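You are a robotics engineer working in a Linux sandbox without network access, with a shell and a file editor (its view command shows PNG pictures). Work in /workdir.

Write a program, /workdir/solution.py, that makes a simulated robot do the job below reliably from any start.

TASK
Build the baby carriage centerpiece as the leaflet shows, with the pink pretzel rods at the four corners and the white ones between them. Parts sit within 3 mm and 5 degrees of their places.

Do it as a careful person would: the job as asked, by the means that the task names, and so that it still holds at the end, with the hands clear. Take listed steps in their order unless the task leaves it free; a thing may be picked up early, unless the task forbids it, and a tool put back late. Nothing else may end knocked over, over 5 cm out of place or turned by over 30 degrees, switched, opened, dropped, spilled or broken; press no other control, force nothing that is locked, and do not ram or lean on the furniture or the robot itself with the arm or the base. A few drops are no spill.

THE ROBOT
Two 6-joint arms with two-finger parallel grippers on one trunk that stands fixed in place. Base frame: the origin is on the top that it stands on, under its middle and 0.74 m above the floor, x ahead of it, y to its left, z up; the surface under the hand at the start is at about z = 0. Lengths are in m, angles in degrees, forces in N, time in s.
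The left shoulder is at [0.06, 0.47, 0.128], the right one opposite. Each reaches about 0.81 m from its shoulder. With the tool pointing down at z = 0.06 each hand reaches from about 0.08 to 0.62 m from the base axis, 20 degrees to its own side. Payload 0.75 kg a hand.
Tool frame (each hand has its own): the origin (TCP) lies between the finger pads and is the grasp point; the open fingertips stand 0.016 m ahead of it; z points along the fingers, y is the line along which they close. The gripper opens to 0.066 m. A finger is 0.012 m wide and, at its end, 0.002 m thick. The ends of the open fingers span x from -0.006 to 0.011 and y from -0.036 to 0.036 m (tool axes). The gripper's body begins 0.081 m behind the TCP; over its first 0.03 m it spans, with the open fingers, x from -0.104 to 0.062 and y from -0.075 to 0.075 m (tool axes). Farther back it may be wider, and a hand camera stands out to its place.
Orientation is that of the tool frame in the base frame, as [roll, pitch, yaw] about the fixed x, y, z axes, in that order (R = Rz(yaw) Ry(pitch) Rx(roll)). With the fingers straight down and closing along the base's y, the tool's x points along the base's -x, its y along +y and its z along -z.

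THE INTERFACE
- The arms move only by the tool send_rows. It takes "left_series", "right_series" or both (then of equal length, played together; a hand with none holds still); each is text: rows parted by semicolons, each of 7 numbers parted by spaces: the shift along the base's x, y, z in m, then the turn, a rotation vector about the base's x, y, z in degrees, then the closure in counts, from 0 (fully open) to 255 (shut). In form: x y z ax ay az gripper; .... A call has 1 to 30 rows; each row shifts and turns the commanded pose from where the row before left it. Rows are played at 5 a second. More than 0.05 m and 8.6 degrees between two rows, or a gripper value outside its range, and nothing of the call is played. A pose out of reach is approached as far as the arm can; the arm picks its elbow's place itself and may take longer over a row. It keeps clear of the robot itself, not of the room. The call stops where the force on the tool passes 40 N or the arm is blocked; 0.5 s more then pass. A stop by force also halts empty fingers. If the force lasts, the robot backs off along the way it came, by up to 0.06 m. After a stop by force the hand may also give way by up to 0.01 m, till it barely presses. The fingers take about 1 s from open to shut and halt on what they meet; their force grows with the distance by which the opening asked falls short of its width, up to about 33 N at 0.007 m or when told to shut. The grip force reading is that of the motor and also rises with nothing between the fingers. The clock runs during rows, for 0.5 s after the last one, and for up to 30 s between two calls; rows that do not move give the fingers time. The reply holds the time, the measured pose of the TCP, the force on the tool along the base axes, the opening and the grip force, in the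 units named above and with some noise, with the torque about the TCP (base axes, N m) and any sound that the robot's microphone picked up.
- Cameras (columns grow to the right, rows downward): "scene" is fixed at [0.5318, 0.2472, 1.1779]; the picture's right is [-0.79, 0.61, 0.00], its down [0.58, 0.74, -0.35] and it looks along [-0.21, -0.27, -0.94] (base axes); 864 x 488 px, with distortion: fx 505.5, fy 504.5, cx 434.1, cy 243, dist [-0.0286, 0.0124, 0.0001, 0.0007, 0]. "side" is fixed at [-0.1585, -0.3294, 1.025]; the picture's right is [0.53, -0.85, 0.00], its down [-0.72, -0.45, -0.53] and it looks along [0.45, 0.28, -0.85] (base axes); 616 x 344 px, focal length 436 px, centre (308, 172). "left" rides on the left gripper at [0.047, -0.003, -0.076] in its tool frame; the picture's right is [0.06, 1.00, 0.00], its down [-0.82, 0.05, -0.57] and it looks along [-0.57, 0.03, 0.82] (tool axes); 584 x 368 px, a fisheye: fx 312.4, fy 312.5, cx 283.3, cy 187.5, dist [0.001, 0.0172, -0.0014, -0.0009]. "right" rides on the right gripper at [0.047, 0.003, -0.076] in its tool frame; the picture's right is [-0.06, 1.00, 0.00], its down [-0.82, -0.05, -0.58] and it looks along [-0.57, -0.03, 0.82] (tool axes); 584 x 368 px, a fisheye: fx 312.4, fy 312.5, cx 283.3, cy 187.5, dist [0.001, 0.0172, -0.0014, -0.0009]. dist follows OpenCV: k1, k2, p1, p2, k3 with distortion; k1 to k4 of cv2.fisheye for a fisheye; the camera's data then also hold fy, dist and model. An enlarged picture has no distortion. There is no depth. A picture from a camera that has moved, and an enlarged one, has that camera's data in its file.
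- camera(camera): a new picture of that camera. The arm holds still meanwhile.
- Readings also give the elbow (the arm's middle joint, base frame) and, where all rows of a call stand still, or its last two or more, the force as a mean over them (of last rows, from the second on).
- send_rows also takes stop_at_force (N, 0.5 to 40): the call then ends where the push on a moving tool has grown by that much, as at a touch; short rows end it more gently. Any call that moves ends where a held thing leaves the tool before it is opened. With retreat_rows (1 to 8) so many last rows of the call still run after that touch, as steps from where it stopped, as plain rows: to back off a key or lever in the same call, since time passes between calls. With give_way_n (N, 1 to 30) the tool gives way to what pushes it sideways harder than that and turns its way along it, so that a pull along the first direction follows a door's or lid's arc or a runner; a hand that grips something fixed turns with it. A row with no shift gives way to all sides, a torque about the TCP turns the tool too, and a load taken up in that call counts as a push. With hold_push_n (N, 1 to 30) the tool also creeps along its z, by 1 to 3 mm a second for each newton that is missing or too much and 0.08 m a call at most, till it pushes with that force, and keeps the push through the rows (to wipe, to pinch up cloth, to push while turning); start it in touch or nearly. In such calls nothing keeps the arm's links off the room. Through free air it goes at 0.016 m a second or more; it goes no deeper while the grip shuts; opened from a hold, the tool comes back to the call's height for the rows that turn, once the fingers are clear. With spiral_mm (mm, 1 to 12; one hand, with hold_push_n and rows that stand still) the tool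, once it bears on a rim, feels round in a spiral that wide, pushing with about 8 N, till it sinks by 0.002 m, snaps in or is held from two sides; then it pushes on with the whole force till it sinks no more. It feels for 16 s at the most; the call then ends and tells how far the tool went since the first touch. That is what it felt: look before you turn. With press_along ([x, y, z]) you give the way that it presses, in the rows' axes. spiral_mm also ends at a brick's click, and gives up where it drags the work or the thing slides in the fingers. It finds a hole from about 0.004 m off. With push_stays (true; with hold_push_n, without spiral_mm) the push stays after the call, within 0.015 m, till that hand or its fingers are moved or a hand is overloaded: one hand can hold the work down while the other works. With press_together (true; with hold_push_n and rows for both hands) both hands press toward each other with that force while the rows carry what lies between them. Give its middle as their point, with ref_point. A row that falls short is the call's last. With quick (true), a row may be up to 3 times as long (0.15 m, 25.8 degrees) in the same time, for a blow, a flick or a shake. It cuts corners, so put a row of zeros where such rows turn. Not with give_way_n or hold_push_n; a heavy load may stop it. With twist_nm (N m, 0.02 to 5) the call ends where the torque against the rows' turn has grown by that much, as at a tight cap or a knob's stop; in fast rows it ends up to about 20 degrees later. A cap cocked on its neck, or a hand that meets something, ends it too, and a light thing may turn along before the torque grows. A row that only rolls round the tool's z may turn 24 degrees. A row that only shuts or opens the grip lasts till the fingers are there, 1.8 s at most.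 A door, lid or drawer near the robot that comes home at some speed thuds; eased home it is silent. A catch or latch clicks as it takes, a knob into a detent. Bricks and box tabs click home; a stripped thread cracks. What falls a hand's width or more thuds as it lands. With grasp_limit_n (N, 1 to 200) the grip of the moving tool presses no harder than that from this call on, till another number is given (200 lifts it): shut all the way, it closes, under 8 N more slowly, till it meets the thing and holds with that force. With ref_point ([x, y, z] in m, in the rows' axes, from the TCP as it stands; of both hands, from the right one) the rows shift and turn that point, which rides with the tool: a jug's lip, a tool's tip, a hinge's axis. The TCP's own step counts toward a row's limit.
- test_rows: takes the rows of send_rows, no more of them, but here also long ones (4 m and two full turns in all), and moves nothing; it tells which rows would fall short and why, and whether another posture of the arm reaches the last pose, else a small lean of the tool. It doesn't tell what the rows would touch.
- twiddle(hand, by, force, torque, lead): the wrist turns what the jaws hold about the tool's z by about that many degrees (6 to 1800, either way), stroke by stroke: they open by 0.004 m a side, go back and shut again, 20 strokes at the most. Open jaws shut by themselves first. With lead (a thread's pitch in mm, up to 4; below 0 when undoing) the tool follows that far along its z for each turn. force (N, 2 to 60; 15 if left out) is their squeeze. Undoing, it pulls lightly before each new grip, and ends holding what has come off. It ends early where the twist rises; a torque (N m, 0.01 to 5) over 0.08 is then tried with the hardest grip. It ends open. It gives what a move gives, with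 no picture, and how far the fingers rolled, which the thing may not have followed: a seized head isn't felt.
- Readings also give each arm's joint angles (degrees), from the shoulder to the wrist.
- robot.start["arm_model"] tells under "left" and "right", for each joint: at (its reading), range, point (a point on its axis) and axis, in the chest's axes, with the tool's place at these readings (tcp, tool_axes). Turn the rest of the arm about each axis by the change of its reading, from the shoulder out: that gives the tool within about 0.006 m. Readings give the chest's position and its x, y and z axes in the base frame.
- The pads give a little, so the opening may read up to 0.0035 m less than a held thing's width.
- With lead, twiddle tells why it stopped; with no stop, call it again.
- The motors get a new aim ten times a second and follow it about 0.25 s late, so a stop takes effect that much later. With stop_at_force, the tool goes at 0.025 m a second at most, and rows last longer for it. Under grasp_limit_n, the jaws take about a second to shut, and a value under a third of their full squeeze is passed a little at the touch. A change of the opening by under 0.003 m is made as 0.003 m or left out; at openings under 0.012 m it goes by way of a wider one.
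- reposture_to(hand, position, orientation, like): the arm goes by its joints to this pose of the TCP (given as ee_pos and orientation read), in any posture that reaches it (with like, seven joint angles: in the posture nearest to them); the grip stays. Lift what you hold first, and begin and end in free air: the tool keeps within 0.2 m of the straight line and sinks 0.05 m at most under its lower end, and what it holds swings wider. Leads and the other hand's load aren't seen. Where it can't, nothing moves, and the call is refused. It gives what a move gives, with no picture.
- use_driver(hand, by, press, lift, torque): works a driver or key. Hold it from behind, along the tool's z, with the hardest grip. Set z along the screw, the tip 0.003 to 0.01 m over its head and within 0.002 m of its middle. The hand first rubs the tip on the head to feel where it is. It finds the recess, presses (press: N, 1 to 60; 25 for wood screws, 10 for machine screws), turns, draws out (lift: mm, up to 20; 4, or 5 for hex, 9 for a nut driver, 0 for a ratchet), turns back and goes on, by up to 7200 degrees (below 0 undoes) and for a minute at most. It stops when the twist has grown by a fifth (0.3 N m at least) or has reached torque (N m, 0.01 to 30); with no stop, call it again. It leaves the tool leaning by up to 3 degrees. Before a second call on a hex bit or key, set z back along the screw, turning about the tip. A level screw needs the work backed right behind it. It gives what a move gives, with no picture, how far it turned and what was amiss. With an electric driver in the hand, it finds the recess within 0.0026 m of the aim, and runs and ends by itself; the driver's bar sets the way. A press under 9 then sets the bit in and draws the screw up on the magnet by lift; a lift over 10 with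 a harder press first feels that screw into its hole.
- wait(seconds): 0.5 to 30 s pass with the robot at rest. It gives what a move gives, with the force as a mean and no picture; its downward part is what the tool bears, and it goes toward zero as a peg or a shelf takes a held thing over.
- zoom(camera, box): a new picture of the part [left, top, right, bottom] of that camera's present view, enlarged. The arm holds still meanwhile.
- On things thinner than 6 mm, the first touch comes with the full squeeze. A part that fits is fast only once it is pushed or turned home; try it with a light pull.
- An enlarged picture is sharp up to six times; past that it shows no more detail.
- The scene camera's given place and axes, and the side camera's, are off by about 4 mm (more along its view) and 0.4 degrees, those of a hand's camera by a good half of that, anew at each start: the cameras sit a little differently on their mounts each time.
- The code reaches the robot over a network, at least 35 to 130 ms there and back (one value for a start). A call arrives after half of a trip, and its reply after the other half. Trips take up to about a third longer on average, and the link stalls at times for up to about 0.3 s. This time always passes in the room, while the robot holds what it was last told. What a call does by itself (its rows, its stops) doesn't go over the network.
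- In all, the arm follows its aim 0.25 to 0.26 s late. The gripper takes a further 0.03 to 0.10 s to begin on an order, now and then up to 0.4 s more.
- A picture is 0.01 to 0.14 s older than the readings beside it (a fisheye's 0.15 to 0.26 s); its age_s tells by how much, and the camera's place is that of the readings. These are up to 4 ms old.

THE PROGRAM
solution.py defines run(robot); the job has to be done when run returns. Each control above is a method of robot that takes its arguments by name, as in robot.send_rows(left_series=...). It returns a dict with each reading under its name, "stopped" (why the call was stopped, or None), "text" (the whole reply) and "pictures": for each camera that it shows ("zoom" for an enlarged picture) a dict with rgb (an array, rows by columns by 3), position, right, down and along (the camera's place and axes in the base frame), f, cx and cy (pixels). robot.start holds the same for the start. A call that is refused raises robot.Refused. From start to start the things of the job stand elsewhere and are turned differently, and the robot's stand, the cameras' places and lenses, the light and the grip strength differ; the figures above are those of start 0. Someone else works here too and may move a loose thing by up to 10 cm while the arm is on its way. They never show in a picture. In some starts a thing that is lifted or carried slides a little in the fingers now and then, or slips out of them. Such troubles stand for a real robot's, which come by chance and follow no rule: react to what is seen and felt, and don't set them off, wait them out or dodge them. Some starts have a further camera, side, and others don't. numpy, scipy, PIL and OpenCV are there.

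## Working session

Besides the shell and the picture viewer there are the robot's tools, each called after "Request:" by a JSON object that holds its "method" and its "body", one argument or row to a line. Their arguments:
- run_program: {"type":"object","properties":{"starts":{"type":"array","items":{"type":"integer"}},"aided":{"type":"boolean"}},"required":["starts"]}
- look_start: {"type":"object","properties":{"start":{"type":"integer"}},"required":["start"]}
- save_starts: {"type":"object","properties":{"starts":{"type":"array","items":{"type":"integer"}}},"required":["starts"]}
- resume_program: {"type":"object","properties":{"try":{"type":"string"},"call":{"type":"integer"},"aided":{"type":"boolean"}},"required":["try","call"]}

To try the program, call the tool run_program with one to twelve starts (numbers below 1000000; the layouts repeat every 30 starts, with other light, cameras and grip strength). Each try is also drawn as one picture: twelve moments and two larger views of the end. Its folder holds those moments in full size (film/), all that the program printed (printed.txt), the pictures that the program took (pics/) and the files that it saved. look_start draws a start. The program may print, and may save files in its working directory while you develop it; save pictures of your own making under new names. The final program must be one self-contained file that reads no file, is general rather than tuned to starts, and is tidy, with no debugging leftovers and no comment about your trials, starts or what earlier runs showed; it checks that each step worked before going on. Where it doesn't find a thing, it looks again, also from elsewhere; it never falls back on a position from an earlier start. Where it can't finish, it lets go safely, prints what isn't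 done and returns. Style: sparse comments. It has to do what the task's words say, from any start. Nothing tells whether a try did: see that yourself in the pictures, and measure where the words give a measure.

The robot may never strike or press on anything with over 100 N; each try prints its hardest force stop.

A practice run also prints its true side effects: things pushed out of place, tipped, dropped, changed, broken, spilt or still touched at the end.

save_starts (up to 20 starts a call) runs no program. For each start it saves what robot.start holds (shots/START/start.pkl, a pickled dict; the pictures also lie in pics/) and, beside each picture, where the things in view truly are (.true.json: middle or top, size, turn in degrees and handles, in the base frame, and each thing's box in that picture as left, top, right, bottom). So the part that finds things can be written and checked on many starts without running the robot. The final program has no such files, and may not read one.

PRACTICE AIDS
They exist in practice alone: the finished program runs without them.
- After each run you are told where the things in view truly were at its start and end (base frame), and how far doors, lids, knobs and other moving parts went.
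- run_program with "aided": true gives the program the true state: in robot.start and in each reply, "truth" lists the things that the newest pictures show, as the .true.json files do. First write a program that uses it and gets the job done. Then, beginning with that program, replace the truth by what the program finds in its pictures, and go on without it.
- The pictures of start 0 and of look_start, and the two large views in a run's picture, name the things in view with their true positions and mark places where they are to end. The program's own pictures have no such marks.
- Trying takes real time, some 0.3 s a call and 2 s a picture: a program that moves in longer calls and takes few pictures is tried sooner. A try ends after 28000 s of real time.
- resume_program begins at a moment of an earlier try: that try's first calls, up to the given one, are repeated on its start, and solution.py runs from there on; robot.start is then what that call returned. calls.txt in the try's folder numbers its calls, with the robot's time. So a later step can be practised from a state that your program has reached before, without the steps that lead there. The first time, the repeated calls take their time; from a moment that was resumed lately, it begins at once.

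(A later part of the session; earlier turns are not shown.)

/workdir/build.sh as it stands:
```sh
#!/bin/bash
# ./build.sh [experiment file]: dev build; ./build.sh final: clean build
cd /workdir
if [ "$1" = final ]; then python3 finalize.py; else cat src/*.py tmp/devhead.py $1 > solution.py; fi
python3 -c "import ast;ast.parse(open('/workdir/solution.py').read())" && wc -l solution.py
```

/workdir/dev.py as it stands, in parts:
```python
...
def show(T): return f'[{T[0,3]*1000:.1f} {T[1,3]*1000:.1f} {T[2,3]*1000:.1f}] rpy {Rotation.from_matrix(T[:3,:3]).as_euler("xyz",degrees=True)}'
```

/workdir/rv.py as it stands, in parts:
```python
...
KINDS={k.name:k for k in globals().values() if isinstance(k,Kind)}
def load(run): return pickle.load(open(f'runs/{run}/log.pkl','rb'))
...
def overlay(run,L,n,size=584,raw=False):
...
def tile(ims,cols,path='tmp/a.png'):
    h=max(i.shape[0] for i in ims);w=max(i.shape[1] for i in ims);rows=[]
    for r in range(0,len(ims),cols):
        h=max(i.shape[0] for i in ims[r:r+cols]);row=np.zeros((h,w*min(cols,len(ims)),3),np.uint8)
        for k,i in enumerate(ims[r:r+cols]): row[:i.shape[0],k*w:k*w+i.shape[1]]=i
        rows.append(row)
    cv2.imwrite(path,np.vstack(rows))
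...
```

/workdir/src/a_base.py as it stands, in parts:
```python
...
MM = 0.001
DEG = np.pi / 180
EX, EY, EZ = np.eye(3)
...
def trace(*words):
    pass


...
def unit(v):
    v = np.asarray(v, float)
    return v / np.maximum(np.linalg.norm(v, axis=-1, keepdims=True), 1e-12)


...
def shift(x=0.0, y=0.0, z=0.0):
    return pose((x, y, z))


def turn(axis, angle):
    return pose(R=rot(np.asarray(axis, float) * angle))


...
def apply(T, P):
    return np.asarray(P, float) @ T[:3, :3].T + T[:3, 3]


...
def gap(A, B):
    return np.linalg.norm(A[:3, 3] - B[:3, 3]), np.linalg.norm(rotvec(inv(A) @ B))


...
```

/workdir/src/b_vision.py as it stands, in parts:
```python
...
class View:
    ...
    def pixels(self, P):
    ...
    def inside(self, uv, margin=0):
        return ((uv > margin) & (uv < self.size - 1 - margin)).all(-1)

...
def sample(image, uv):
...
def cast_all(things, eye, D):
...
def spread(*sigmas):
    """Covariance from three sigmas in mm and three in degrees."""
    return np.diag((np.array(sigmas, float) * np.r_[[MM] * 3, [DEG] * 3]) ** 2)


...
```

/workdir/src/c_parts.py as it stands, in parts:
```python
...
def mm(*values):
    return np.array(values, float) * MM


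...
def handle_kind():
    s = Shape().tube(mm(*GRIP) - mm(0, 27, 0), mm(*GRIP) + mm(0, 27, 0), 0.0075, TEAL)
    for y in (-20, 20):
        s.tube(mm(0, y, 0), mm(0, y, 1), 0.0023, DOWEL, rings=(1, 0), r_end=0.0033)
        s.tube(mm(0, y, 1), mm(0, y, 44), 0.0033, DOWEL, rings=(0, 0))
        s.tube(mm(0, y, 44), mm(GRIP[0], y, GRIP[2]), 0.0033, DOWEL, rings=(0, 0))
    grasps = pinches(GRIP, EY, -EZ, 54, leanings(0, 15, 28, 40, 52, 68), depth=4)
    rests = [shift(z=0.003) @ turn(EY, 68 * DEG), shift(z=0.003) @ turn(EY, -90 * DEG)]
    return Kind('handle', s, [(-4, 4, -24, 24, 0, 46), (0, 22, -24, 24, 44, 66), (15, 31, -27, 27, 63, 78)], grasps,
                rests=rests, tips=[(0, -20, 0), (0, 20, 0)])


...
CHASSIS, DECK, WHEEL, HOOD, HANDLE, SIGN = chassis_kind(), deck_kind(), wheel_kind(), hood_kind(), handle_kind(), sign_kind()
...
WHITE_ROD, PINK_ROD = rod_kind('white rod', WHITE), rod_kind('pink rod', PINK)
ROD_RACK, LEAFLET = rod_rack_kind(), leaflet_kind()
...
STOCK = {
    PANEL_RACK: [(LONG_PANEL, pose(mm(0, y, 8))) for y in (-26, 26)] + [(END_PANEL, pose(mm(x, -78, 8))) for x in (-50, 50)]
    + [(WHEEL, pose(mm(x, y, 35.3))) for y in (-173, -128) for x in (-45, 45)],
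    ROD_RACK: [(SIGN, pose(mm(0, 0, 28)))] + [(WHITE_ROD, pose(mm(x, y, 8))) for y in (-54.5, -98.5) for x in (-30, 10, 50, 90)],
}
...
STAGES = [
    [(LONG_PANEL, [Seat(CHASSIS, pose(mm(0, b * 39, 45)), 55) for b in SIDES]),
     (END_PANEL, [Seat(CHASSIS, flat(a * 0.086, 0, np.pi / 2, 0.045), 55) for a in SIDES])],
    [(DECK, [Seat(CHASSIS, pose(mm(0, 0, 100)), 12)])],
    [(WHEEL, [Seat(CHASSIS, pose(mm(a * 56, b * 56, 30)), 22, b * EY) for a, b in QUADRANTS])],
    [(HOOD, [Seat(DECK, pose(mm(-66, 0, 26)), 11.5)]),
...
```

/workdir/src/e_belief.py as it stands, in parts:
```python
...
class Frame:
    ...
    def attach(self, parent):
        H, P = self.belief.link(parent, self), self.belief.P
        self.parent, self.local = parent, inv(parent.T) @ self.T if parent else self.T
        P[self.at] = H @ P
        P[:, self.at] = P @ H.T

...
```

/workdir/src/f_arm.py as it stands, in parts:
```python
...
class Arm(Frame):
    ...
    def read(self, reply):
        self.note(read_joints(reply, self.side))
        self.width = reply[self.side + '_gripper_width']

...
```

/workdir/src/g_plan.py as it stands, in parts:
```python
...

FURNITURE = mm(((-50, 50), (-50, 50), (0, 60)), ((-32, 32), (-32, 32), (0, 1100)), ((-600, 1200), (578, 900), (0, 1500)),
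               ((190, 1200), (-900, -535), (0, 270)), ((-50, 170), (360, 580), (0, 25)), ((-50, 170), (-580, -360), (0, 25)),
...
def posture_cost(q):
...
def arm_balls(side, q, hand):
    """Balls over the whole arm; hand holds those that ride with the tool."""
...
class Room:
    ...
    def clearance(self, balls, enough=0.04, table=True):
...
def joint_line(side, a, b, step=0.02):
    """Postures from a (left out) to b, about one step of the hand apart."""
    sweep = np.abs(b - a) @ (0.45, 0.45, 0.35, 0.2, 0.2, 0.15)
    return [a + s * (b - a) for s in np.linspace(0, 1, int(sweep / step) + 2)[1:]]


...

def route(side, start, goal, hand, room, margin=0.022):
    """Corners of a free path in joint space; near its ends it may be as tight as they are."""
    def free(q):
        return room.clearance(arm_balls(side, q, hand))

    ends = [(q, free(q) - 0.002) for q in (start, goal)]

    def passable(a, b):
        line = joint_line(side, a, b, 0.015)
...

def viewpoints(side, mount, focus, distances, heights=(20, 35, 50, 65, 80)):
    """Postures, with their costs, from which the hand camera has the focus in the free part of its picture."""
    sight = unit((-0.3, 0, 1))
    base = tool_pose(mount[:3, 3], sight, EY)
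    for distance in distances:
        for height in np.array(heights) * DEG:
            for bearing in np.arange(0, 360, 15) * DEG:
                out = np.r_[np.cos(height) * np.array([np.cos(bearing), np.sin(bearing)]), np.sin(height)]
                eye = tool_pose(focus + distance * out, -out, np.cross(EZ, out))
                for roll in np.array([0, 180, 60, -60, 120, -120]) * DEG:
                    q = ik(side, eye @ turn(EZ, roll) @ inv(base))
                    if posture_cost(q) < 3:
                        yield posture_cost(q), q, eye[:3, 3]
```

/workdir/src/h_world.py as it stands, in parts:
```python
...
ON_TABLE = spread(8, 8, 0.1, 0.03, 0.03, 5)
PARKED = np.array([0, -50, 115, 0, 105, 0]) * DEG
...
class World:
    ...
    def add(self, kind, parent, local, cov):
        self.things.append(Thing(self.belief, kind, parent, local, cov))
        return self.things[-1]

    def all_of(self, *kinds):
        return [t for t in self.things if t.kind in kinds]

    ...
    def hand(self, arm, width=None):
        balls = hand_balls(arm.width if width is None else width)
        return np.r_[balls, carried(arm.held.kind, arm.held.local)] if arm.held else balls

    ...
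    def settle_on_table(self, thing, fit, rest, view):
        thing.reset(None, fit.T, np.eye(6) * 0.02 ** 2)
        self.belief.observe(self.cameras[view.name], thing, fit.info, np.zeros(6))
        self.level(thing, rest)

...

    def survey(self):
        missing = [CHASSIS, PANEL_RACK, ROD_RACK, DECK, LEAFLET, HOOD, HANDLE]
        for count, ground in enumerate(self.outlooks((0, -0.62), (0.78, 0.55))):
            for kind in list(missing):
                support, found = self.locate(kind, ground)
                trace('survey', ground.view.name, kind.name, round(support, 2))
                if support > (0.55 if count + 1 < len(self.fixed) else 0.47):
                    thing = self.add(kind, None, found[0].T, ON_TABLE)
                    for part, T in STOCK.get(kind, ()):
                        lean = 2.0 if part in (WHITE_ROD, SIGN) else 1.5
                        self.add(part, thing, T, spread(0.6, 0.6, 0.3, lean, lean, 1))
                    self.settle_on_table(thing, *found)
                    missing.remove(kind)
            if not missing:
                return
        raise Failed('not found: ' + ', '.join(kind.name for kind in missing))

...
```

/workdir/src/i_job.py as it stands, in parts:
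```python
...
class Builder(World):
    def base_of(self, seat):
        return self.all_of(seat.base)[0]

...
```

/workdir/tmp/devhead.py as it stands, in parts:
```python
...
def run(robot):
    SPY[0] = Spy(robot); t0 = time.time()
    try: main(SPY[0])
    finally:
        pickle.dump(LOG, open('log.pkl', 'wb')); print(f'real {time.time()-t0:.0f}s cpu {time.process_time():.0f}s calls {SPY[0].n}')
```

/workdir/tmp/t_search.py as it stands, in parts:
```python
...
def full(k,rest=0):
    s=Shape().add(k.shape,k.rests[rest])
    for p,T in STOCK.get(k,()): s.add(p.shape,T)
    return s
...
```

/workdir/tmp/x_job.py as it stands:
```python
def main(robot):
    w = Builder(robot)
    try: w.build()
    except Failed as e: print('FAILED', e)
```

```bash
cd /workdir && cat > state.py <<'EOF'
from rv import *
class Fake:
    class Refused(Exception): pass
    def __init__(s,n): s.start=pickle.load(open(f'shots/{n}/start.pkl','rb'))
def state(run,n=10**9,L=None):
    L=L or load(run);w=Builder(Fake(int(run.split('start')[1])%20))
    f=[e for e in L if e[0] in('fit','locate') and e[1]<=n][-1][2]
    for nm,T in f['things']:
        T=T.astype(float);u,_,vt=np.linalg.svd(T[:3,:3]);T[:3,:3]=u@vt
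        w.add(KINDS[nm],None,T,ON_TABLE)
    seats=[(k,s) for st in STAGES for k,ss in st for s in ss]
    for t in w.things:
        for k,s in seats:
            if k is t.kind and gap((w.base_of(s).T@s.T),t.T)[0]<0.008: t.seat=s;t.attach(w.base_of(s))
        for rack,st in STOCK.items():
            for b in w.all_of(rack):
                if t is not b and any(gap(b.T@S,t.T)[0]<0.008 for _,S in st) and t.kind not in STOCK: t.attach(b)
    for s,a in f['arms'].items(): w.arms[s].offset,w.arms[s].width=a[1],a[2]
    for e in L:
        if e[0]=='arm' and e[1]<=n: w.arms[e[2]].q=e[4]
    return w
EOF
cat > tmp/t1.py <<'EOF'
from state import *
for run in('012_start3','012_start4'):
    w=state(run);a=w.arms['left']
    print(a.joints/DEG,w.arms['right'].joints/DEG,show(a.T))
    room=w.room(a)
    print('clear',room.clearance(arm_balls('left',a.joints,w.hand(a))),room.clearance(arm_balls('left',PARKED,w.hand(a))))
    print(route('left',a.joints,PARKED,w.hand(a),room) is not None)
    for q in joint_line('left',a.joints,PARKED,0.06): print((q/DEG).round(),round(room.clearance(arm_balls('left',q,w.hand(a)))*1000))
EOF
./py tmp/t1.py
```

```text
[  0.04 -49.71 114.82   0.12 104.16   2.26] [  0.42 -50.17 115.01  -2.02 101.96   1.4 ] [179.0 470.5 297.4] rpy [179.46  10.72 177.77]
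clear 0.02662726146724206 0.026999999999999937
True
[  0. -50. 115.   0. 105.   0.] 27
[-80.44  34.86  79.83  49.46  64.31  79.91] [ 15.39  18.16 102.47  58.77  89.     4.74] [281.7 -22.7 72.3] rpy [179.81 -44.5   -2.46]
clear 0.023492820152423675 0.026999999999999937
False
[-78.  32.  81.  48.  66.  78.] 12
[-76.  30.  82.  47.  67.  75.] -6
[-73.  27.  83.  45.  68.  73.] -14
[-71.  25.  84.  44.  69.  71.] -14
[-69.  22.  85.  42.  70.  68.] -5
[-66.  20.  86.  41.  71.  66.] 5
[-64.  17.  87.  39.  73.  63.] 19
[-62.  15.  88.  38.  74.  61.] 39
[-59.  12.  89.  36.  75.  59.] 40
[-57.  10.  90.  35.  76.  56.] 40
[-54.   7.  91.  33.  77.  54.] 40
[-52.   5.  92.  32.  79.  52.] 40
[-50.   2.  93.  31.  80.  49.] 40
[-47.  -0.  94.  29.  81.  47.] 40
[-45.  -3.  95.  28.  82.  45.] 40
[-43.  -5.  96.  26.  83.  42.] 40
[-40.  -8.  97.  25.  85.  40.] 40
[-38. -10.  98.  23.  86.  38.] 34
[-35. -13.  99.  22.  87.  35.] 28
[-33. -15. 101.  20.  88.  33.] 23
[-31. -18. 102.  19.  89.  31.] 19
[-28. -20. 103.  17.  91.  28.] 16
[-26. -23. 104.  16.  92.  26.] 14
[-24. -25. 105.  15.  93.  24.] 13
[-21. -28. 106.  13.  94.  21.] 13
[-19. -30. 107.  12.  95.  19.] 14
[-17. -33. 108.  10.  97.  16.] 17
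[-14. -35. 109.   9.  98.  14.] 20
[-12. -38. 110.   7.  99.  12.] 25
[ -9. -40. 111.   6. 100.   9.] 31
[ -7. -43. 112.   4. 101.   7.] 37
[ -5. -45. 113.   3. 103.   5.] 33
[ -2. -48. 114.   1. 104.   2.] 29
[  0. -50. 115.   0. 105.   0.] 27
```

```bash
cd /workdir && cat > tmp/t2.py <<'EOF'
from state import *
ims=[]
for run in('012_start3','012_start4','012_start5'):
    L=load(run)
    e=[e for e in L if e[0]=='locate' and e[2]['kind']=='rod rack'][0]
    ims.append(overlay(run,L,e[1],640,True))
    w=state(run,40,L);print(show(w.all_of(HANDLE)[0].T), apply(w.all_of(HANDLE)[0].T,HANDLE.middle)*1000)
    e=[e for e in L if e[0]=='locate' and e[2]['kind']=='handle'][0]
    ims.append(overlay(run,L,e[1],640,False))
tile(ims,2)
EOF
rm -f tmp/a.png; ./py tmp/t2.py; cat tmp/t_search.py | head -30; python3 -c "
import json;d=json.load(open('/workdir/shots/3/pics/000_scene.true.json'));print([x for x in (d if isinstance(d,list) else d['things']) if 'handle' in x['name']])"
```

```text
[380.7 -475.2 3.6] rpy [-1.71 68.84 33.56] [ 414.4  -451.47    5.12]
[213.0 -151.7 3.5] rpy [   2.34   67.14 -168.92] [ 172.29 -158.02    6.21]
[84.9 -161.1 4.4] rpy [ 89.39 -87.69  63.73] [ 119.96 -178.28   17.89]
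from dev import *
import time
def truth(s):
    out={}
    for f in glob.glob(f'shots/{s}/pics/*.true.json'):
        for t in json.load(open(f))['things']: out[t['name'],tuple(t['centre'])]=t
    th=list(out.values());g=lambda n:[t for t in th if n in t['name']];R={}
    for n,k in(('chassis',CHASSIS),('deck',DECK),('hood',HOOD),('sign',ROD_RACK),('handle',HANDLE)):
        if g(n): t=g(n)[0];R[k]=flat(*t['centre'][:2],t['yaw']*DEG)
    l=g('long')
    if len(l)==2: R[PANEL_RACK]=flat(*np.mean([t['centre'][:2] for t in l],0),l[0]['yaw']*DEG)
    return R
def full(k,rest=0):
    s=Shape().add(k.shape,k.rests[rest])
    for p,T in STOCK.get(k,()): s.add(p.shape,T)
    return s
if __name__=='__main__':
  kinds=[CHASSIS,DECK,PANEL_RACK,ROD_RACK,HOOD,HANDLE,LEAFLET];TP={k:Template(full(k)) for k in kinds}
  print({k.name:(len(t.edges),len(t.spots)) for k,t in TP.items()})
  for s in range(int(sys.argv[1]),int(sys.argv[2])):
    st=pickle.load(open(f'shots/{s}/start.pkl','rb'));v=View(st['pictures']['scene']);tr=truth(s);g=Ground(v,(0,-.62),(.75,.55));t0=time.time();o=[]
    for k in kinds:
        r=g.search(TP[k],6)
        if k not in tr: o.append(f'{k.name[:5]} ?{r[0][0]:.2f}/{r[1][0]:.2f} {r[0][1][0,3]:.2f},{r[0][1][1,3]:.2f},{yaw_of(r[0][1])/DEG:.0f}');continue
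        c=full(k).bounds[0]*(k is HANDLE)
        ok=[np.linalg.norm((apply(T,c)-tr[k][:3,3])[:2])<.025 and abs(wrap(yaw_of(T)-yaw_of(tr[k]),np.pi if k is CHASSIS else 2*np.pi))<.25 for _,T in r]
        i=ok.index(True) if any(ok) else -1
        o.append(f'{k.name[:5]} #{i} {r[i][0]:.2f}/{max([x[0] for x,y in zip(r,ok) if not y]):.2f}')
    print(s,' | '.join(o),f'{time.time()-t0:.0f}s',flush=True)
[{'name': 'carriage handle', 'centre': [0.412, -0.447, 0.005], 'size': [0.034, 0.054, 0.078], 'yaw': 35.0, 'tilt': 68, 'foot_top_z': [-0.025, 0.035], 'box': [646, 181, 690, 223]}]
```

View /workdir/tmp/a.png

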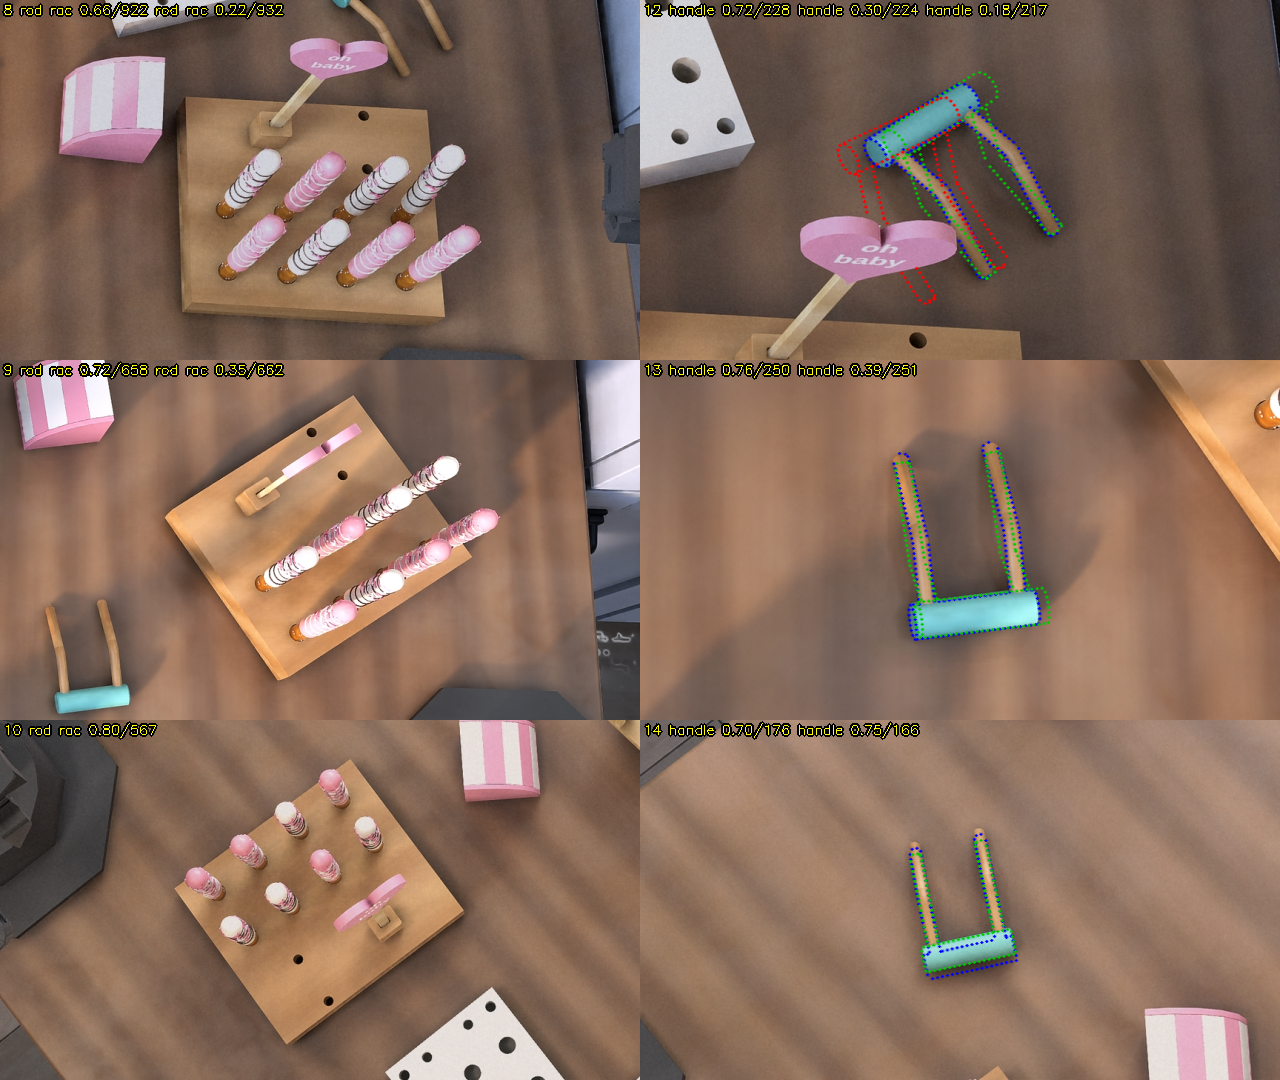

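```bash
cd /workdir && cat > tmp/t3.py <<'EOF'
from dev import *
for s in range(20):
    out={}
    for f in glob.glob(f'shots/{s}/pics/*.true.json'):
        for t in json.load(open(f))['things']:
            if 'handle' in t['name'] or 'hood' in t['name']: out[t['name']]=t
    print(s,*[(t['name'][9:],t['centre'],t['yaw'],t.get('tilt')) for t in out.values()])
EOF
./py tmp/t3.py
```

```text
0 ('hood', [0.319, -0.228, 0.03], -76.0, 0) ('handle', [0.12, -0.174, 0.005], -150.0, 68)
1 ('hood', [0.299, -0.218, 0.03], -74.0, 0) ('handle', [0.42, -0.427, 0.005], 7.0, 68)
2 ('hood', [0.401, -0.192, 0.03], -85.0, 0) ('handle', [0.227, -0.197, 0.005], -104.0, 68)
3 ('hood', [0.319, -0.233, 0.03], -94.0, 0) ('handle', [0.412, -0.447, 0.005], 35.0, 68)
4 ('hood', [0.371, -0.138, 0.03], -81.0, 0) ('handle', [0.176, -0.159, 0.005], -171.0, 68)
5 ('hood', [0.296, -0.129, 0.03], -125.0, 0) ('handle', [0.122, -0.175, 0.005], -27.0, 68)
6 ('hood', [0.335, -0.144, 0.03], -59.0, 0) ('handle', [0.362, -0.496, 0.005], 71.0, 68)
7 ('hood', [0.342, -0.223, 0.03], -108.0, 0) ('handle', [0.219, -0.181, 0.005], -16.0, 68)
8 ('hood', [0.262, -0.195, 0.03], -100.0, 0) ('handle', [0.386, -0.494, 0.005], -34.0, 68)
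9 ('hood', [0.292, -0.189, 0.03], -118.0, 0) ('handle', [0.585, -0.484, 0.005], 141.0, 68)
10 ('hood', [0.389, -0.042, 0.03], -122.0, 0) ('handle', [0.312, -0.494, 0.005], 144.0, 68)
11 ('hood', [0.3, -0.189, 0.03], -100.0, 0) ('handle', [0.456, -0.081, 0.005], -104.0, 68)
12 ('hood', [0.235, -0.22, 0.03], -84.0, 0) ('handle', [0.32, -0.506, 0.005], 166.0, 68)
13 ('hood', [0.384, -0.115, 0.03], -85.0, 0) ('handle', [0.211, -0.434, 0.019], 97.0, 93)
14 ('hood', [0.301, -0.206, 0.03], -51.0, 0) ('handle', [0.171, -0.164, 0.005], 77.0, 68)
15 ('hood', [0.343, -0.188, 0.03], -87.0, 0) ('handle', [0.504, -0.489, 0.005], 141.0, 68)
16 ('hood', [0.363, -0.147, 0.03], -83.0, 0) ('handle', [0.25, -0.199, 0.005], -95.0, 68)
17 ('hood', [0.265, -0.174, 0.03], -64.0, 0) ('handle', [0.119, -0.076, 0.005], -75.0, 68)
18 ('hood', [0.204, -0.187, 0.03], -75.0, 0) ('handle', [0.255, -0.51, 0.005], 0.0, 68)
19 ('hood', [0.37, -0.081, 0.03], -66.0, 0) ('handle', [0.093, -0.227, 0.005], -98.0, 68)
```

```bash
cd /workdir && python3 - <<'EOF'
import re
def sub(f,a,b):
    s=open(f).read();assert s.count(a)==1,(f,a,s.count(a));open(f,'w').write(s.replace(a,b))
s=open('src/g_plan.py').read()
i,j=s.index('def route('),s.index('def viewpoints(')
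s=s[:i]+'''def route(side, start, goal, hand, room):
    """Corners of a free path in joint space; near its ends it may be as tight as they are."""
    def free(q):
        return room.clearance(arm_balls(side, q, hand))

    def passable(a, b, margin):
        line = joint_line(side, a, b, 0.015)
        for i in sorted(range(len(line)), key=lambda i: (i % 8 != 3, i % 2)):
            need = min([margin] + [least + 0.08 * np.abs(line[i] - q).max() for q, least in ends])
            if free(line[i]) < need:
                return False
        return True

    ends = [(q, free(q) - 0.002) for q in (start, goal)]
    if passable(start, goal, 0.022):
        return [start, goal]
    rng, paths = np.random.default_rng(0), []
    for k in range(1200):
        back, fold, pitch, swing = rng.uniform((0, -35, -25, -25), (50, 30, 25, 25)) * DEG * rng.uniform(0.15, 1)
        lift = np.array([swing * (k % 3 == 0), -back, fold, 0, back - fold + pitch * (k % 4 == 0), 0])
        shares = [(rng.uniform(),), (0, 1), np.sort(rng.uniform(size=2)), (0, 0.5, 1)][k % 7 % 4]
        vias = [start + np.clip(s + rng.normal(size=6) * 0.35 * (k % 5 > 1), 0, 1) * (goal - start) + lift * rng.uniform(0, 1.5)
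                for s in shares]
        for q in vias:
            q[4] = np.clip(q[4], 20 * DEG, 120 * DEG)
        if all(posture_cost(q) < np.inf for q in vias):
            paths.append([start, *vias, goal])
    paths.sort(key=lambda corners: np.linalg.norm(np.diff(corners, axis=0) * (1, 1, 1, 0.4, 0.4, 0.2), axis=1).sum())
    for margin in (0.022, 0.012):
        for corners in paths:
            if all(free(q) > margin for q in corners[1:-1]) and all(passable(a, b, margin) for a, b in zip(corners, corners[1:])):
                return corners
    return None


'''+s[j:]
open('src/g_plan.py','w').write(s)
sub('src/g_plan.py','(578, 900)','(584, 900)')
sub('src/h_world.py','''    def survey(self):''','''    def rod_colours(self, view, rack):
        """Each rod's kind by the redness of its top; None unless they part clearly into four and four."""
        eye, redness = view.T[:3, 3], []
        rods = [(WHITE_ROD.shape, rack @ T) for kind, T in STOCK[ROD_RACK] if kind is WHITE_ROD]
        scenery = self.scenery() + rods + [(SIGN.shape, rack @ STOCK[ROD_RACK][0][1])]
        for _, T in rods:
            spots = apply(T, mm(0, 0, 124) + np.random.default_rng(0).uniform(-3, 3, (60, 3)) * MM)
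            free = cast_all(scenery, eye, unit(spots - eye))[0] > np.linalg.norm(spots - eye, axis=1) - 0.015
            uv = view.pixels(spots)
            rgb = sample(view.rgb, uv[free & view.inside(uv)]) + 8.0 if (free & view.inside(uv)).sum() > 20 else np.full((1, 3), np.nan)
            redness.append(np.median(np.log(rgb[:, 0] / rgb[:, 1])))
        white, pink = np.sort(redness)[3:5]
        trace('redness', np.array(redness))
        if np.isfinite(redness).all() and pink - white > 0.07:
            return [PINK_ROD if r > white else WHITE_ROD for r in redness]

    def survey(self):''')
sub('src/h_world.py','''                if support > (0.55 if count + 1 < len(self.fixed) else 0.47):
                    thing = self.add(kind, None, found[0].T, ON_TABLE)
                    for part, T in STOCK.get(kind, ()):
                        lean = 2.0 if part in (WHITE_ROD, SIGN) else 1.5
                        self.add(part, thing, T, spread(0.6, 0.6, 0.3, lean, lean, 1))
                    self.settle_on_table(thing, *found)
                    missing.remove(kind)
''','''                if support < (0.55 if count + 1 < len(self.fixed) else 0.47):
                    continue
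                rods = self.rod_colours(found[2], found[0].T) if kind is ROD_RACK else []
                if rods is None:
                    continue
                thing = self.add(kind, None, found[0].T, ON_TABLE)
                for part, T in STOCK.get(kind, ()):
                    self.add(rods.pop(0) if part is WHITE_ROD else part, thing, T, spread(0.6, 0.6, 0.3, 2, 2, 1))
                self.settle_on_table(thing, *found)
                missing.remove(kind)
''')
sub('src/c_parts.py',"rests = [shift(z=0.003) @ turn(EY, 68 * DEG), shift(z=0.003) @ turn(EY, -90 * DEG)]","rests = [shift(z=0.003) @ turn(EY, 68 * DEG)]")
EOF
./py tmp/t1.py | grep -E "True|False"; nproc; for s in 0 1 2 3 4 5 7 9 11 14 15 16 17 19; do echo $s; done | OMP_NUM_THREADS=1 xargs -P 4 -n 1 ./py tmp/fake.py
```

```text
True
True
2
1 17s ll0.1 ll1.3 el0.1 el2.3 dr0.0 wl0.7 wl1.4 <r deck 0.26,0.03,45> wl0.7 wl2.1 hr0.0 hr1.7 wr0.2 wr0.2 wr0.3 wr1.3 pr0.1 pr0.5 pr2.8 pr3.9 sr1.0
2 19s ll0.0 ll0.8 el0.0 el0.4 dr0.0 wl0.6 wl1.5 <r deck 0.26,-0.03,45> wl1.0 wl1.6 hr0.0 hr1.8 wr0.0 wr0.0 wr0.2 wr0.9 pr0.0 pr0.2 pr1.7 pr1.8 sr0.4
0 48s <l chas 0.24,-0.00,-135> ll0.0 ll0.3 el0.0 el0.1 dr0.0 <r deck 0.28,-0.00,-135> wl0.7 wl1.9 <r deck 0.28,-0.00,45> wl0.7 wl1.9 hr0.1 hr1.3 wr0.0 wr0.2 wr0.2 wr0.5 pr0.0 pr0.9 pr1.9 <r hood 0.24,-0.00,27> pr1.3 sr1.0
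4 43s ll0.1 ll0.4 el0.0 el3.2 dr0.9 wl0.6 wl0.7 <l deck 0.26,0.03,45> wl0.7 wl2.1 hr0.0 hr1.7 wr0.2 wr0.2 wr0.3 wr0.7 pr0.1 pr1.1 pr2.3 <l hood 0.24,-0.00,-135> pr0.0 sr0.4
7 29s <l chas 0.24,-0.00,-135> ll0.0 ll0.3 el0.0 el0.1 dr0.0 <l deck 0.32,-0.00,-117> wl0.7 wl1.1 <r deck 0.26,-0.03,45> wl1.2 wl1.6 hr0.1 hr1.3 wr0.0 wr0.0 wr0.2 wr0.9 pr0.0 pr0.2 pr1.7 pr1.8 sr0.4
9 24s ll0.0 ll0.1 el0.0 el0.4 dr0.0 <r deck 0.28,-0.00,45> wl0.7 wl2.0 <r deck 0.26,-0.03,-135> wl1.0 wl1.6 hr0.3 hr1.3 wr0.0 wr0.0 wr0.2 wr0.9 pr0.0 pr0.2 pr1.7 pr1.8 sr0.4
5 66s <l chas 0.22,0.01,45> ll0.0 ll0.1 el0.0 el0.1 dr0.0 <l deck 0.29,0.03,63> wl0.7 wl0.7 <l deck 0.25,0.03,-135> wl0.7 wl1.8 <l deck 0.19,-0.01,63> hr0.1 FAILED no way to fit a handle
3 90s <l chas 0.24,-0.00,-135> ll0.0 ll0.3 el0.0 el0.1 dr0.0 <r deck 0.28,-0.00,-135> wl0.7 wl1.9 <r deck 0.28,-0.00,45> wl0.7 wl1.9 hr0.1 hr1.3 wr0.0 wr0.2 wr0.2 wr0.5 pr0.0 pr0.9 pr2.4 <r hood 0.24,-0.00,81> pr1.9 sr0.5
11 28s ll0.0 ll0.1 el0.0 el0.1 dr0.1 <l deck 0.32,-0.00,-117> wl0.7 wl1.1 <r deck 0.28,-0.00,45> wl0.7 wl2.2 hr0.0 hr1.3 wr0.0 wr0.2 wr0.2 wr0.5 pr0.0 pl0.6 pr0.9 pr1.6 sr0.9
14 26s <l chas 0.24,-0.00,45> ll0.0 ll0.3 el0.0 el0.1 dr0.0 <r deck 0.28,-0.00,45> wl0.7 wl2.0 <l deck 0.26,0.03,-135> wl0.7 wl2.1 hr0.0 <r hood 0.24,-0.00,-135> FAILED no way to fit a handle
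15 28s <l chas 0.24,-0.00,-135> ll0.0 ll0.3 el0.0 el0.1 dr0.0 <l deck 0.32,-0.00,-117> wl0.7 wl1.1 <l deck 0.26,0.03,45> wl0.7 wl2.1 hr0.0 hr1.7 wr0.2 wr0.2 wr0.3 wr1.2 pr0.1 pr0.5 pr2.8 pr3.9 sr1.0
17 21s <l chas 0.25,-0.00,45> ll0.0 ll0.4 el0.0 el0.1 dr0.0 <l deck 0.32,0.02,63> wl0.7 wl0.7 <l deck 0.23,0.04,-135> wl0.7 wl2.0 hr0.0 hr1.7 wr0.2 wr0.2 wr0.3 wr1.2 pr0.1 pr0.5 pr2.3 <l hood 0.24,-0.00,45> pr0.0 sr0.4
16 48s <l chas 0.24,-0.00,45> ll0.0 ll0.3 el0.0 el0.1 dr0.0 <r deck 0.28,-0.00,45> wl0.7 wl2.0 <l deck 0.26,0.03,-135> wl0.7 wl2.1 <r deck 0.22,-0.03,45> hr0.1 FAILED no way to fit a handle
19 35s <l chas 0.23,-0.00,45> ll0.0 ll0.2 el0.0 el0.1 dr0.0 <l deck 0.21,0.03,81> wl1.0 wl1.0 <l deck 0.21,0.03,-99> wl1.0 wl1.0 hr0.0 <l deck 0.22,-0.03,45> FAILED no way to fit a handle
```

```bash
cd /workdir && ./build.sh tmp/x_job.py
```

```text
1907 solution.py
```

Request:
{"method": "run_program", "body": {
  "starts": [1,2,9,11,15,17]
}}

```text
start 1: the program did not end by itself; ended at 20 s after 11 calls; force stops 0; side effects: none; picture: runs/013_start1/film.png
truly, at the start (base frame, m): carriage chassis middle [0.33, -0.035, 0.056], turned -113.0 degrees; long side panel middle [0.353, 0.279, 0.035], turned -115.0 degrees; short end panel middle [0.327, 0.347, 0.035], turned -115.0 degrees; long side panel middle [0.4, 0.257, 0.035], turned -115.0 degrees; short end panel middle [0.284, 0.256, 0.035], turned -115.0 degrees; carriage wheel middle [0.239, 0.382, 0.035], turned -115.0 degrees; carriage wheel middle [0.2, 0.301, 0.035], turned -115.0 degrees; carriage wheel middle [0.279, 0.363, 0.035], turned -115.0 degrees; carriage wheel middle [0.241, 0.282, 0.035], turned -115.0 degrees; carriage deck middle [0.507, -0.308, 0.026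], turned -7.0 degrees; carriage hood middle [0.299, -0.218, 0.03], turned -74.0 degrees; carriage handle middle [0.42, -0.427, 0.005], turned 7.0 degrees; heart sign middle [0.33, -0.333, 0.113], turned -91.0 degrees; pink pretzel rod middle [0.232, -0.302, 0.073], turned -91.0 degrees; white pretzel rod middle [0.276, -0.302, 0.073], turned -91.0 degrees; pink pretzel rod middle [0.275, -0.342, 0.073], turned -91.0 degrees
truly, at the end (base frame, m): carriage chassis middle [0.33, -0.035, 0.056], turned -113.0 degrees; long side panel middle [0.353, 0.279, 0.035], turned -115.0 degrees; short end panel middle [0.327, 0.347, 0.035], turned -115.0 degrees; long side panel middle [0.4, 0.257, 0.035], turned -115.0 degrees; short end panel middle [0.284, 0.256, 0.035], turned -115.0 degrees; carriage wheel middle [0.239, 0.382, 0.035], turned -115.0 degrees; carriage wheel middle [0.2, 0.301, 0.035], turned -115.0 degrees; carriage wheel middle [0.279, 0.363, 0.035], turned -115.0 degrees; carriage wheel middle [0.241, 0.282, 0.035], turned -115.0 degrees; carriage deck middle [0.507, -0.308, 0.026], turned -7.0 degrees; carriage hood middle [0.299, -0.218, 0.03], turned -74.0 degrees; carriage handle middle [0.42, -0.427, 0.005], turned 7.0 degrees; heart sign middle [0.33, -0.333, 0.113], turned -91.0 degrees; pink pretzel rod middle [0.232, -0.302, 0.073], turned -91.0 degrees; white pretzel rod middle [0.276, -0.302, 0.073], turned -91.0 degrees; pink pretzel rod middle [0.275, -0.342, 0.073], turned -91.0 degrees

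start 2: the program did not end by itself; ended at 50 s after 14 calls; force stops 0; side effects: none; picture: runs/013_start2/film.png
truly, at the start (base frame, m): carriage chassis middle [0.281, -0.009, 0.056], turned -131.0 degrees; long side panel middle [0.341, 0.262, 0.035], turned -89.0 degrees; short end panel middle [0.288, 0.311, 0.035], turned -89.0 degrees; long side panel middle [0.393, 0.263, 0.035], turned -89.0 degrees; short end panel middle [0.29, 0.211, 0.035], turned -89.0 degrees; carriage wheel middle [0.193, 0.303, 0.035], turned -89.0 degrees; carriage wheel middle [0.195, 0.213, 0.035], turned -89.0 degrees; carriage wheel middle [0.238, 0.304, 0.035], turned -89.0 degrees; carriage wheel middle [0.24, 0.214, 0.035], turned -89.0 degrees; carriage deck middle [0.609, -0.362, 0.026], turned -152.0 degrees; carriage hood middle [0.401, -0.192, 0.03], turned -85.0 degrees; carriage handle middle [0.227, -0.197, 0.005], turned -104.0 degrees; heart sign middle [0.339, -0.376, 0.113], turned -96.0 degrees; pink pretzel rod middle [0.243, -0.338, 0.073], turned -94.0 degrees; white pretzel rod middle [0.291, -0.338, 0.073], turned -95.0 degrees; pink pretzel rod middle [0.284, -0.378, 0.073], turned -93.0 degrees
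truly, at the end (base frame, m): carriage chassis middle [0.281, -0.009, 0.056], turned -131.0 degrees; long side panel middle [0.341, 0.262, 0.035], turned -89.0 degrees; short end panel middle [0.288, 0.311, 0.035], turned -89.0 degrees; long side panel middle [0.393, 0.263, 0.035], turned -89.0 degrees; short end panel middle [0.29, 0.211, 0.035], turned -89.0 degrees; carriage wheel middle [0.193, 0.303, 0.035], turned -89.0 degrees; carriage wheel middle [0.195, 0.213, 0.035], turned -89.0 degrees; carriage wheel middle [0.238, 0.304, 0.035], turned -89.0 degrees; carriage wheel middle [0.24, 0.214, 0.035], turned -89.0 degrees; carriage deck middle [0.609, -0.362, 0.026], turned -152.0 degrees; carriage hood middle [0.401, -0.192, 0.03], turned -85.0 degrees; carriage handle middle [0.227, -0.197, 0.005], turned -104.0 degrees; heart sign middle [0.339, -0.376, 0.113], turned -96.0 degrees; pink pretzel rod middle [0.243, -0.338, 0.073], turned -94.0 degrees; white pretzel rod middle [0.291, -0.338, 0.073], turned -95.0 degrees; pink pretzel rod middle [0.284, -0.378, 0.073], turned -93.0 degrees

start 9: the program did not end by itself; ended at 19 s after 11 calls; force stops 0; side effects: none; picture: runs/013_start9/film.png
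truly, at the start (base frame, m): carriage chassis middle [0.259, 0.0, 0.056], turned 61.0 degrees; long side panel middle [0.359, 0.309, 0.035], turned -79.0 degrees; short end panel middle [0.299, 0.348, 0.035], turned -79.0 degrees; long side panel middle [0.41, 0.319, 0.035], turned -79.0 degrees; short end panel middle [0.317, 0.25, 0.035], turned -79.0 degrees; carriage wheel middle [0.206, 0.326, 0.035], turned -79.0 degrees; carriage wheel middle [0.223, 0.237, 0.035], turned -79.0 degrees; carriage wheel middle [0.251, 0.334, 0.035], turned -79.0 degrees; carriage wheel middle [0.267, 0.246, 0.035], turned -79.0 degrees; carriage deck middle [0.477, -0.283, 0.026], turned -105.0 degrees; carriage hood middle [0.292, -0.189, 0.03], turned -118.0 degrees; carriage handle middle [0.585, -0.484, 0.005], turned 141.0 degrees; heart sign middle [0.349, -0.369, 0.113], turned -98.0 degrees; pink pretzel rod middle [0.255, -0.325, 0.073], turned -98.0 degrees; white pretzel rod middle [0.299, -0.332, 0.073], turned -98.0 degrees; pink pretzel rod middle [0.293, -0.371, 0.073], turned -98.0 degrees
truly, at the end (base frame, m): carriage chassis middle [0.259, 0.0, 0.056], turned 61.0 degrees; long side panel middle [0.359, 0.309, 0.035], turned -79.0 degrees; short end panel middle [0.299, 0.348, 0.035], turned -79.0 degrees; long side panel middle [0.41, 0.319, 0.035], turned -79.0 degrees; short end panel middle [0.317, 0.25, 0.035], turned -79.0 degrees; carriage wheel middle [0.206, 0.326, 0.035], turned -79.0 degrees; carriage wheel middle [0.223, 0.237, 0.035], turned -79.0 degrees; carriage wheel middle [0.251, 0.334, 0.035], turned -79.0 degrees; carriage wheel middle [0.267, 0.246, 0.035], turned -79.0 degrees; carriage deck middle [0.477, -0.283, 0.026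], turned -105.0 degrees; carriage hood middle [0.292, -0.189, 0.03], turned -118.0 degrees; carriage handle middle [0.585, -0.484, 0.005], turned 141.0 degrees; heart sign middle [0.349, -0.369, 0.113], turned -98.0 degrees; pink pretzel rod middle [0.255, -0.325, 0.073], turned -98.0 degrees; white pretzel rod middle [0.299, -0.332, 0.073], turned -98.0 degrees; pink pretzel rod middle [0.293, -0.371, 0.073], turned -98.0 degrees

start 11: the program ran to its end; ended at 1131 s after 502 calls; force stops 0; side effects: wc rod6 broken; wc rod6 is still touched; picture: runs/013_start11/film.png
truly, at the start (base frame, m): carriage chassis middle [0.229, 0.014, 0.056], turned 179.0 degrees; long side panel middle [0.314, 0.307, 0.035], turned -104.0 degrees; short end panel middle [0.276, 0.368, 0.035], turned -104.0 degrees; long side panel middle [0.364, 0.294, 0.035], turned -104.0 degrees; short end panel middle [0.251, 0.272, 0.035], turned -104.0 degrees; carriage wheel middle [0.183, 0.387, 0.035], turned -104.0 degrees; carriage wheel middle [0.16, 0.3, 0.035], turned -104.0 degrees; carriage wheel middle [0.226, 0.376, 0.035], turned -104.0 degrees; carriage wheel middle [0.204, 0.289, 0.035], turned -104.0 degrees; carriage deck middle [0.422, -0.324, 0.026], turned -18.0 degrees; carriage hood middle [0.3, -0.189, 0.03], turned -100.0 degrees; carriage handle middle [0.456, -0.081, 0.005], turned -104.0 degrees; heart sign middle [0.181, -0.197, 0.113], turned -90.0 degrees; pink pretzel rod middle [0.083, -0.167, 0.073], turned -90.0 degrees; white pretzel rod middle [0.127, -0.167, 0.073], turned -90.0 degrees; pink pretzel rod middle [0.127, -0.207, 0.073], turned -90.0 degrees
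truly, at the end (base frame, m): carriage chassis middle [0.259, -0.031, 0.056], turned 43.0 degrees; long side panel middle [0.205, 0.099, 0.002], turned 59.0 degrees; short end panel middle [0.322, 0.027, 0.072], turned 133.0 degrees; long side panel middle [0.233, -0.002, 0.072], turned -137.0 degrees; short end panel middle [0.197, -0.09, 0.072], turned 133.0 degrees; carriage wheel middle [0.344, -0.039, 0.029], turned -137.0 degrees; carriage wheel middle [0.18, -0.029, 0.029], turned 43.0 degrees; carriage wheel middle [0.262, 0.048, 0.029], turned 44.0 degrees; carriage wheel middle [0.258, -0.111, 0.029], turned -138.0 degrees; carriage deck middle [0.259, -0.031, 0.126], turned 44.0 degrees; carriage hood middle [0.21, -0.079, 0.156], turned 47.0 degrees; carriage handle middle [0.334, 0.04, 0.144], turned 44.0 degrees; heart sign middle [0.181, -0.197, 0.113], turned -90.0 degrees; pink pretzel rod middle [0.083, -0.167, 0.073], turned -90.0 degrees; white pretzel rod middle [0.127, -0.167, 0.073], turned -90.0 degrees; pink pretzel rod middle [0.127, -0.207, 0.073], turned -90.0 degrees
FAILED the white rod does not go in
real 2159s cpu 120s calls 502

start 15: the program ran to its end; ended at 1010 s after 428 calls; force stops 0; side effects: wc rod3 broken; wc rod4 broken; picture: runs/013_start15/film.png
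truly, at the start (base frame, m): carriage chassis middle [0.345, 0.008, 0.056], turned -78.0 degrees; long side panel middle [0.424, 0.293, 0.035], turned -101.0 degrees; short end panel middle [0.382, 0.351, 0.035], turned -101.0 degrees; long side panel middle [0.475, 0.283, 0.035], turned -101.0 degrees; short end panel middle [0.364, 0.253, 0.035], turned -101.0 degrees; carriage wheel middle [0.288, 0.364, 0.035], turned -101.0 degrees; carriage wheel middle [0.271, 0.275, 0.035], turned -101.0 degrees; carriage wheel middle [0.332, 0.355, 0.035], turned -101.0 degrees; carriage wheel middle [0.316, 0.267, 0.035], turned -101.0 degrees; carriage deck middle [0.511, -0.31, 0.026], turned -80.0 degrees; carriage hood middle [0.343, -0.188, 0.03], turned -87.0 degrees; carriage handle middle [0.504, -0.489, 0.005], turned 141.0 degrees; heart sign middle [0.314, -0.326, 0.113], turned -84.0 degrees; pink pretzel rod middle [0.212, -0.308, 0.073], turned -84.0 degrees; white pretzel rod middle [0.256, -0.303, 0.073], turned -84.0 degrees; pink pretzel rod middle [0.26, -0.342, 0.073], turned -84.0 degrees
truly, at the end (base frame, m): carriage chassis middle [0.261, 0.021, 0.056], turned 43.0 degrees; long side panel middle [0.288, -0.007, 0.072], turned -137.0 degrees; short end panel middle [0.198, -0.037, 0.072], turned 133.0 degrees; long side panel middle [0.235, 0.05, 0.072], turned 43.0 degrees; short end panel middle [0.324, 0.08, 0.072], turned 133.0 degrees; carriage wheel middle [0.182, 0.025, 0.029], turned 42.0 degrees; carriage wheel middle [0.341, 0.018, 0.029], turned -137.0 degrees; carriage wheel middle [0.263, 0.101, 0.029], turned 44.0 degrees; carriage wheel middle [0.258, -0.058, 0.029], turned -137.0 degrees; carriage deck middle [0.261,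 0.021, 0.126], turned 43.0 degrees; carriage hood middle [0.212, -0.024, 0.156], turned 44.0 degrees; carriage handle middle [0.336, 0.093, 0.144], turned 43.0 degrees; heart sign middle [0.314, -0.326, 0.113], turned -84.0 degrees; pink pretzel rod middle [0.212, -0.308, 0.073], turned -84.0 degrees; white pretzel rod middle [0.256, -0.303, 0.073], turned -84.0 degrees; pink pretzel rod middle [0.26, -0.342, 0.073], turned -84.0 degrees
FAILED the rod rack is not where it was
real 1694s cpu 120s calls 428

start 17: the program ran to its end; ended at 878 s after 360 calls; force stops 0; side effects: none; picture: runs/013_start17/film.png
truly, at the start (base frame, m): carriage chassis middle [0.386, 0.003, 0.056], turned 99.0 degrees; long side panel middle [0.309, 0.271, 0.035], turned -112.0 degrees; short end panel middle [0.279, 0.336, 0.035], turned -112.0 degrees; long side panel middle [0.357, 0.252, 0.035], turned -112.0 degrees; short end panel middle [0.242, 0.243, 0.035], turned -112.0 degrees; carriage wheel middle [0.189, 0.367, 0.035], turned -112.0 degrees; carriage wheel middle [0.156, 0.283, 0.035], turned -112.0 degrees; carriage wheel middle [0.231, 0.35, 0.035], turned -112.0 degrees; carriage wheel middle [0.198, 0.266, 0.035], turned -112.0 degrees; carriage deck middle [0.55, -0.221, 0.026], turned 171.0 degrees; carriage hood middle [0.265, -0.174, 0.03], turned -64.0 degrees; carriage handle middle [0.119, -0.076, 0.005], turned -75.0 degrees; heart sign middle [0.292, -0.336, 0.113], turned -66.0 degrees; pink pretzel rod middle [0.19, -0.349, 0.073], turned -66.0 degrees; white pretzel rod middle [0.23, -0.331, 0.073], turned -66.0 degrees; pink pretzel rod middle [0.246, -0.367, 0.073], turned -66.0 degrees
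truly, at the end (base frame, m): carriage chassis middle [0.321, 0.016, 0.056], turned -114.0 degrees; long side panel middle [0.357, 0.001, 0.072], turned 66.0 degrees; short end panel middle [0.287, -0.062, 0.072], turned 156.0 degrees; long side panel middle [0.285, 0.033, 0.072], turned 66.0 degrees; short end panel middle [0.356, 0.095, 0.072], turned 156.0 degrees; carriage wheel middle [0.293, 0.091, 0.029], turned 66.0 degrees; carriage wheel middle [0.353, -0.059, 0.029], turned -113.0 degrees; carriage wheel middle [0.395, 0.044, 0.029], turned -114.0 degrees; carriage wheel middle [0.247, -0.012, 0.029], turned 66.0 degrees; carriage deck middle [0.321, 0.017, 0.126], turned 65.0 degrees; carriage hood middle [0.265, -0.174, 0.03], turned -64.0 degrees; carriage handle middle [0.119, -0.076, 0.005], turned -75.0 degrees; heart sign middle [0.292, -0.336, 0.113], turned -66.0 degrees; pink pretzel rod middle [0.19, -0.349, 0.073], turned -66.0 degrees; white pretzel rod middle [0.23, -0.331, 0.073], turned -66.0 degrees; pink pretzel rod middle [0.246, -0.367, 0.073], turned -66.0 degrees
FAILED the hood is not where it was
real 1528s cpu 120s calls 360
```

```bash
cd /workdir; free -m; for s in 1 2 9; do echo == $s; ls runs/013_start$s; cat runs/013_start$s/printed.txt | tail -5; tail -4 runs/013_start$s/trace.txt | cut -c1-200; tail -3 runs/013_start$s/calls.txt | cut -c1-200; done; cat /sys/fs/cgroup/memory.max /sys/fs/cgroup/memory.events 2>/dev/null
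```

```text
               total        used        free      shared  buff/cache   available
Mem:            3984         283        3791          13          66        3700
Swap:              0           0           0
== 1
calls.txt
film
film.png
pics
printed.txt
solution.py
trace.txt
8 10s redness [0.   0.29 0.   0.   0.25 0.   0.32 0.28]
9 10s survey scene deck 0.94
10 10s survey scene leaflet 0.88
11 10s survey scene hood 0.81
9 15.2 s zoom
10 18.8 s zoom
11 19.7 s zoom
== 2
calls.txt
film
film.png
pics
printed.txt
solution.py
trace.txt
9 12s survey scene deck 0.9
10 12s survey scene leaflet 0.66
11 12s survey scene hood 0.74
12 12s survey scene handle 0.8
12 48.2 s zoom
13 48.7 s camera
14 50.1 s zoom
== 9
calls.txt
film
film.png
pics
printed.txt
solution.py
trace.txt
8 11s survey scene rod rack 0.69
8 11s redness [-0.02  0.29 -0.03 -0.03  0.28 -0.02  0.26  0.19]
9 11s survey scene deck 0.93
10 11s survey scene leaflet 0.99
9 16.1 s zoom
10 16.2 s zoom
11 18.6 s zoom
```

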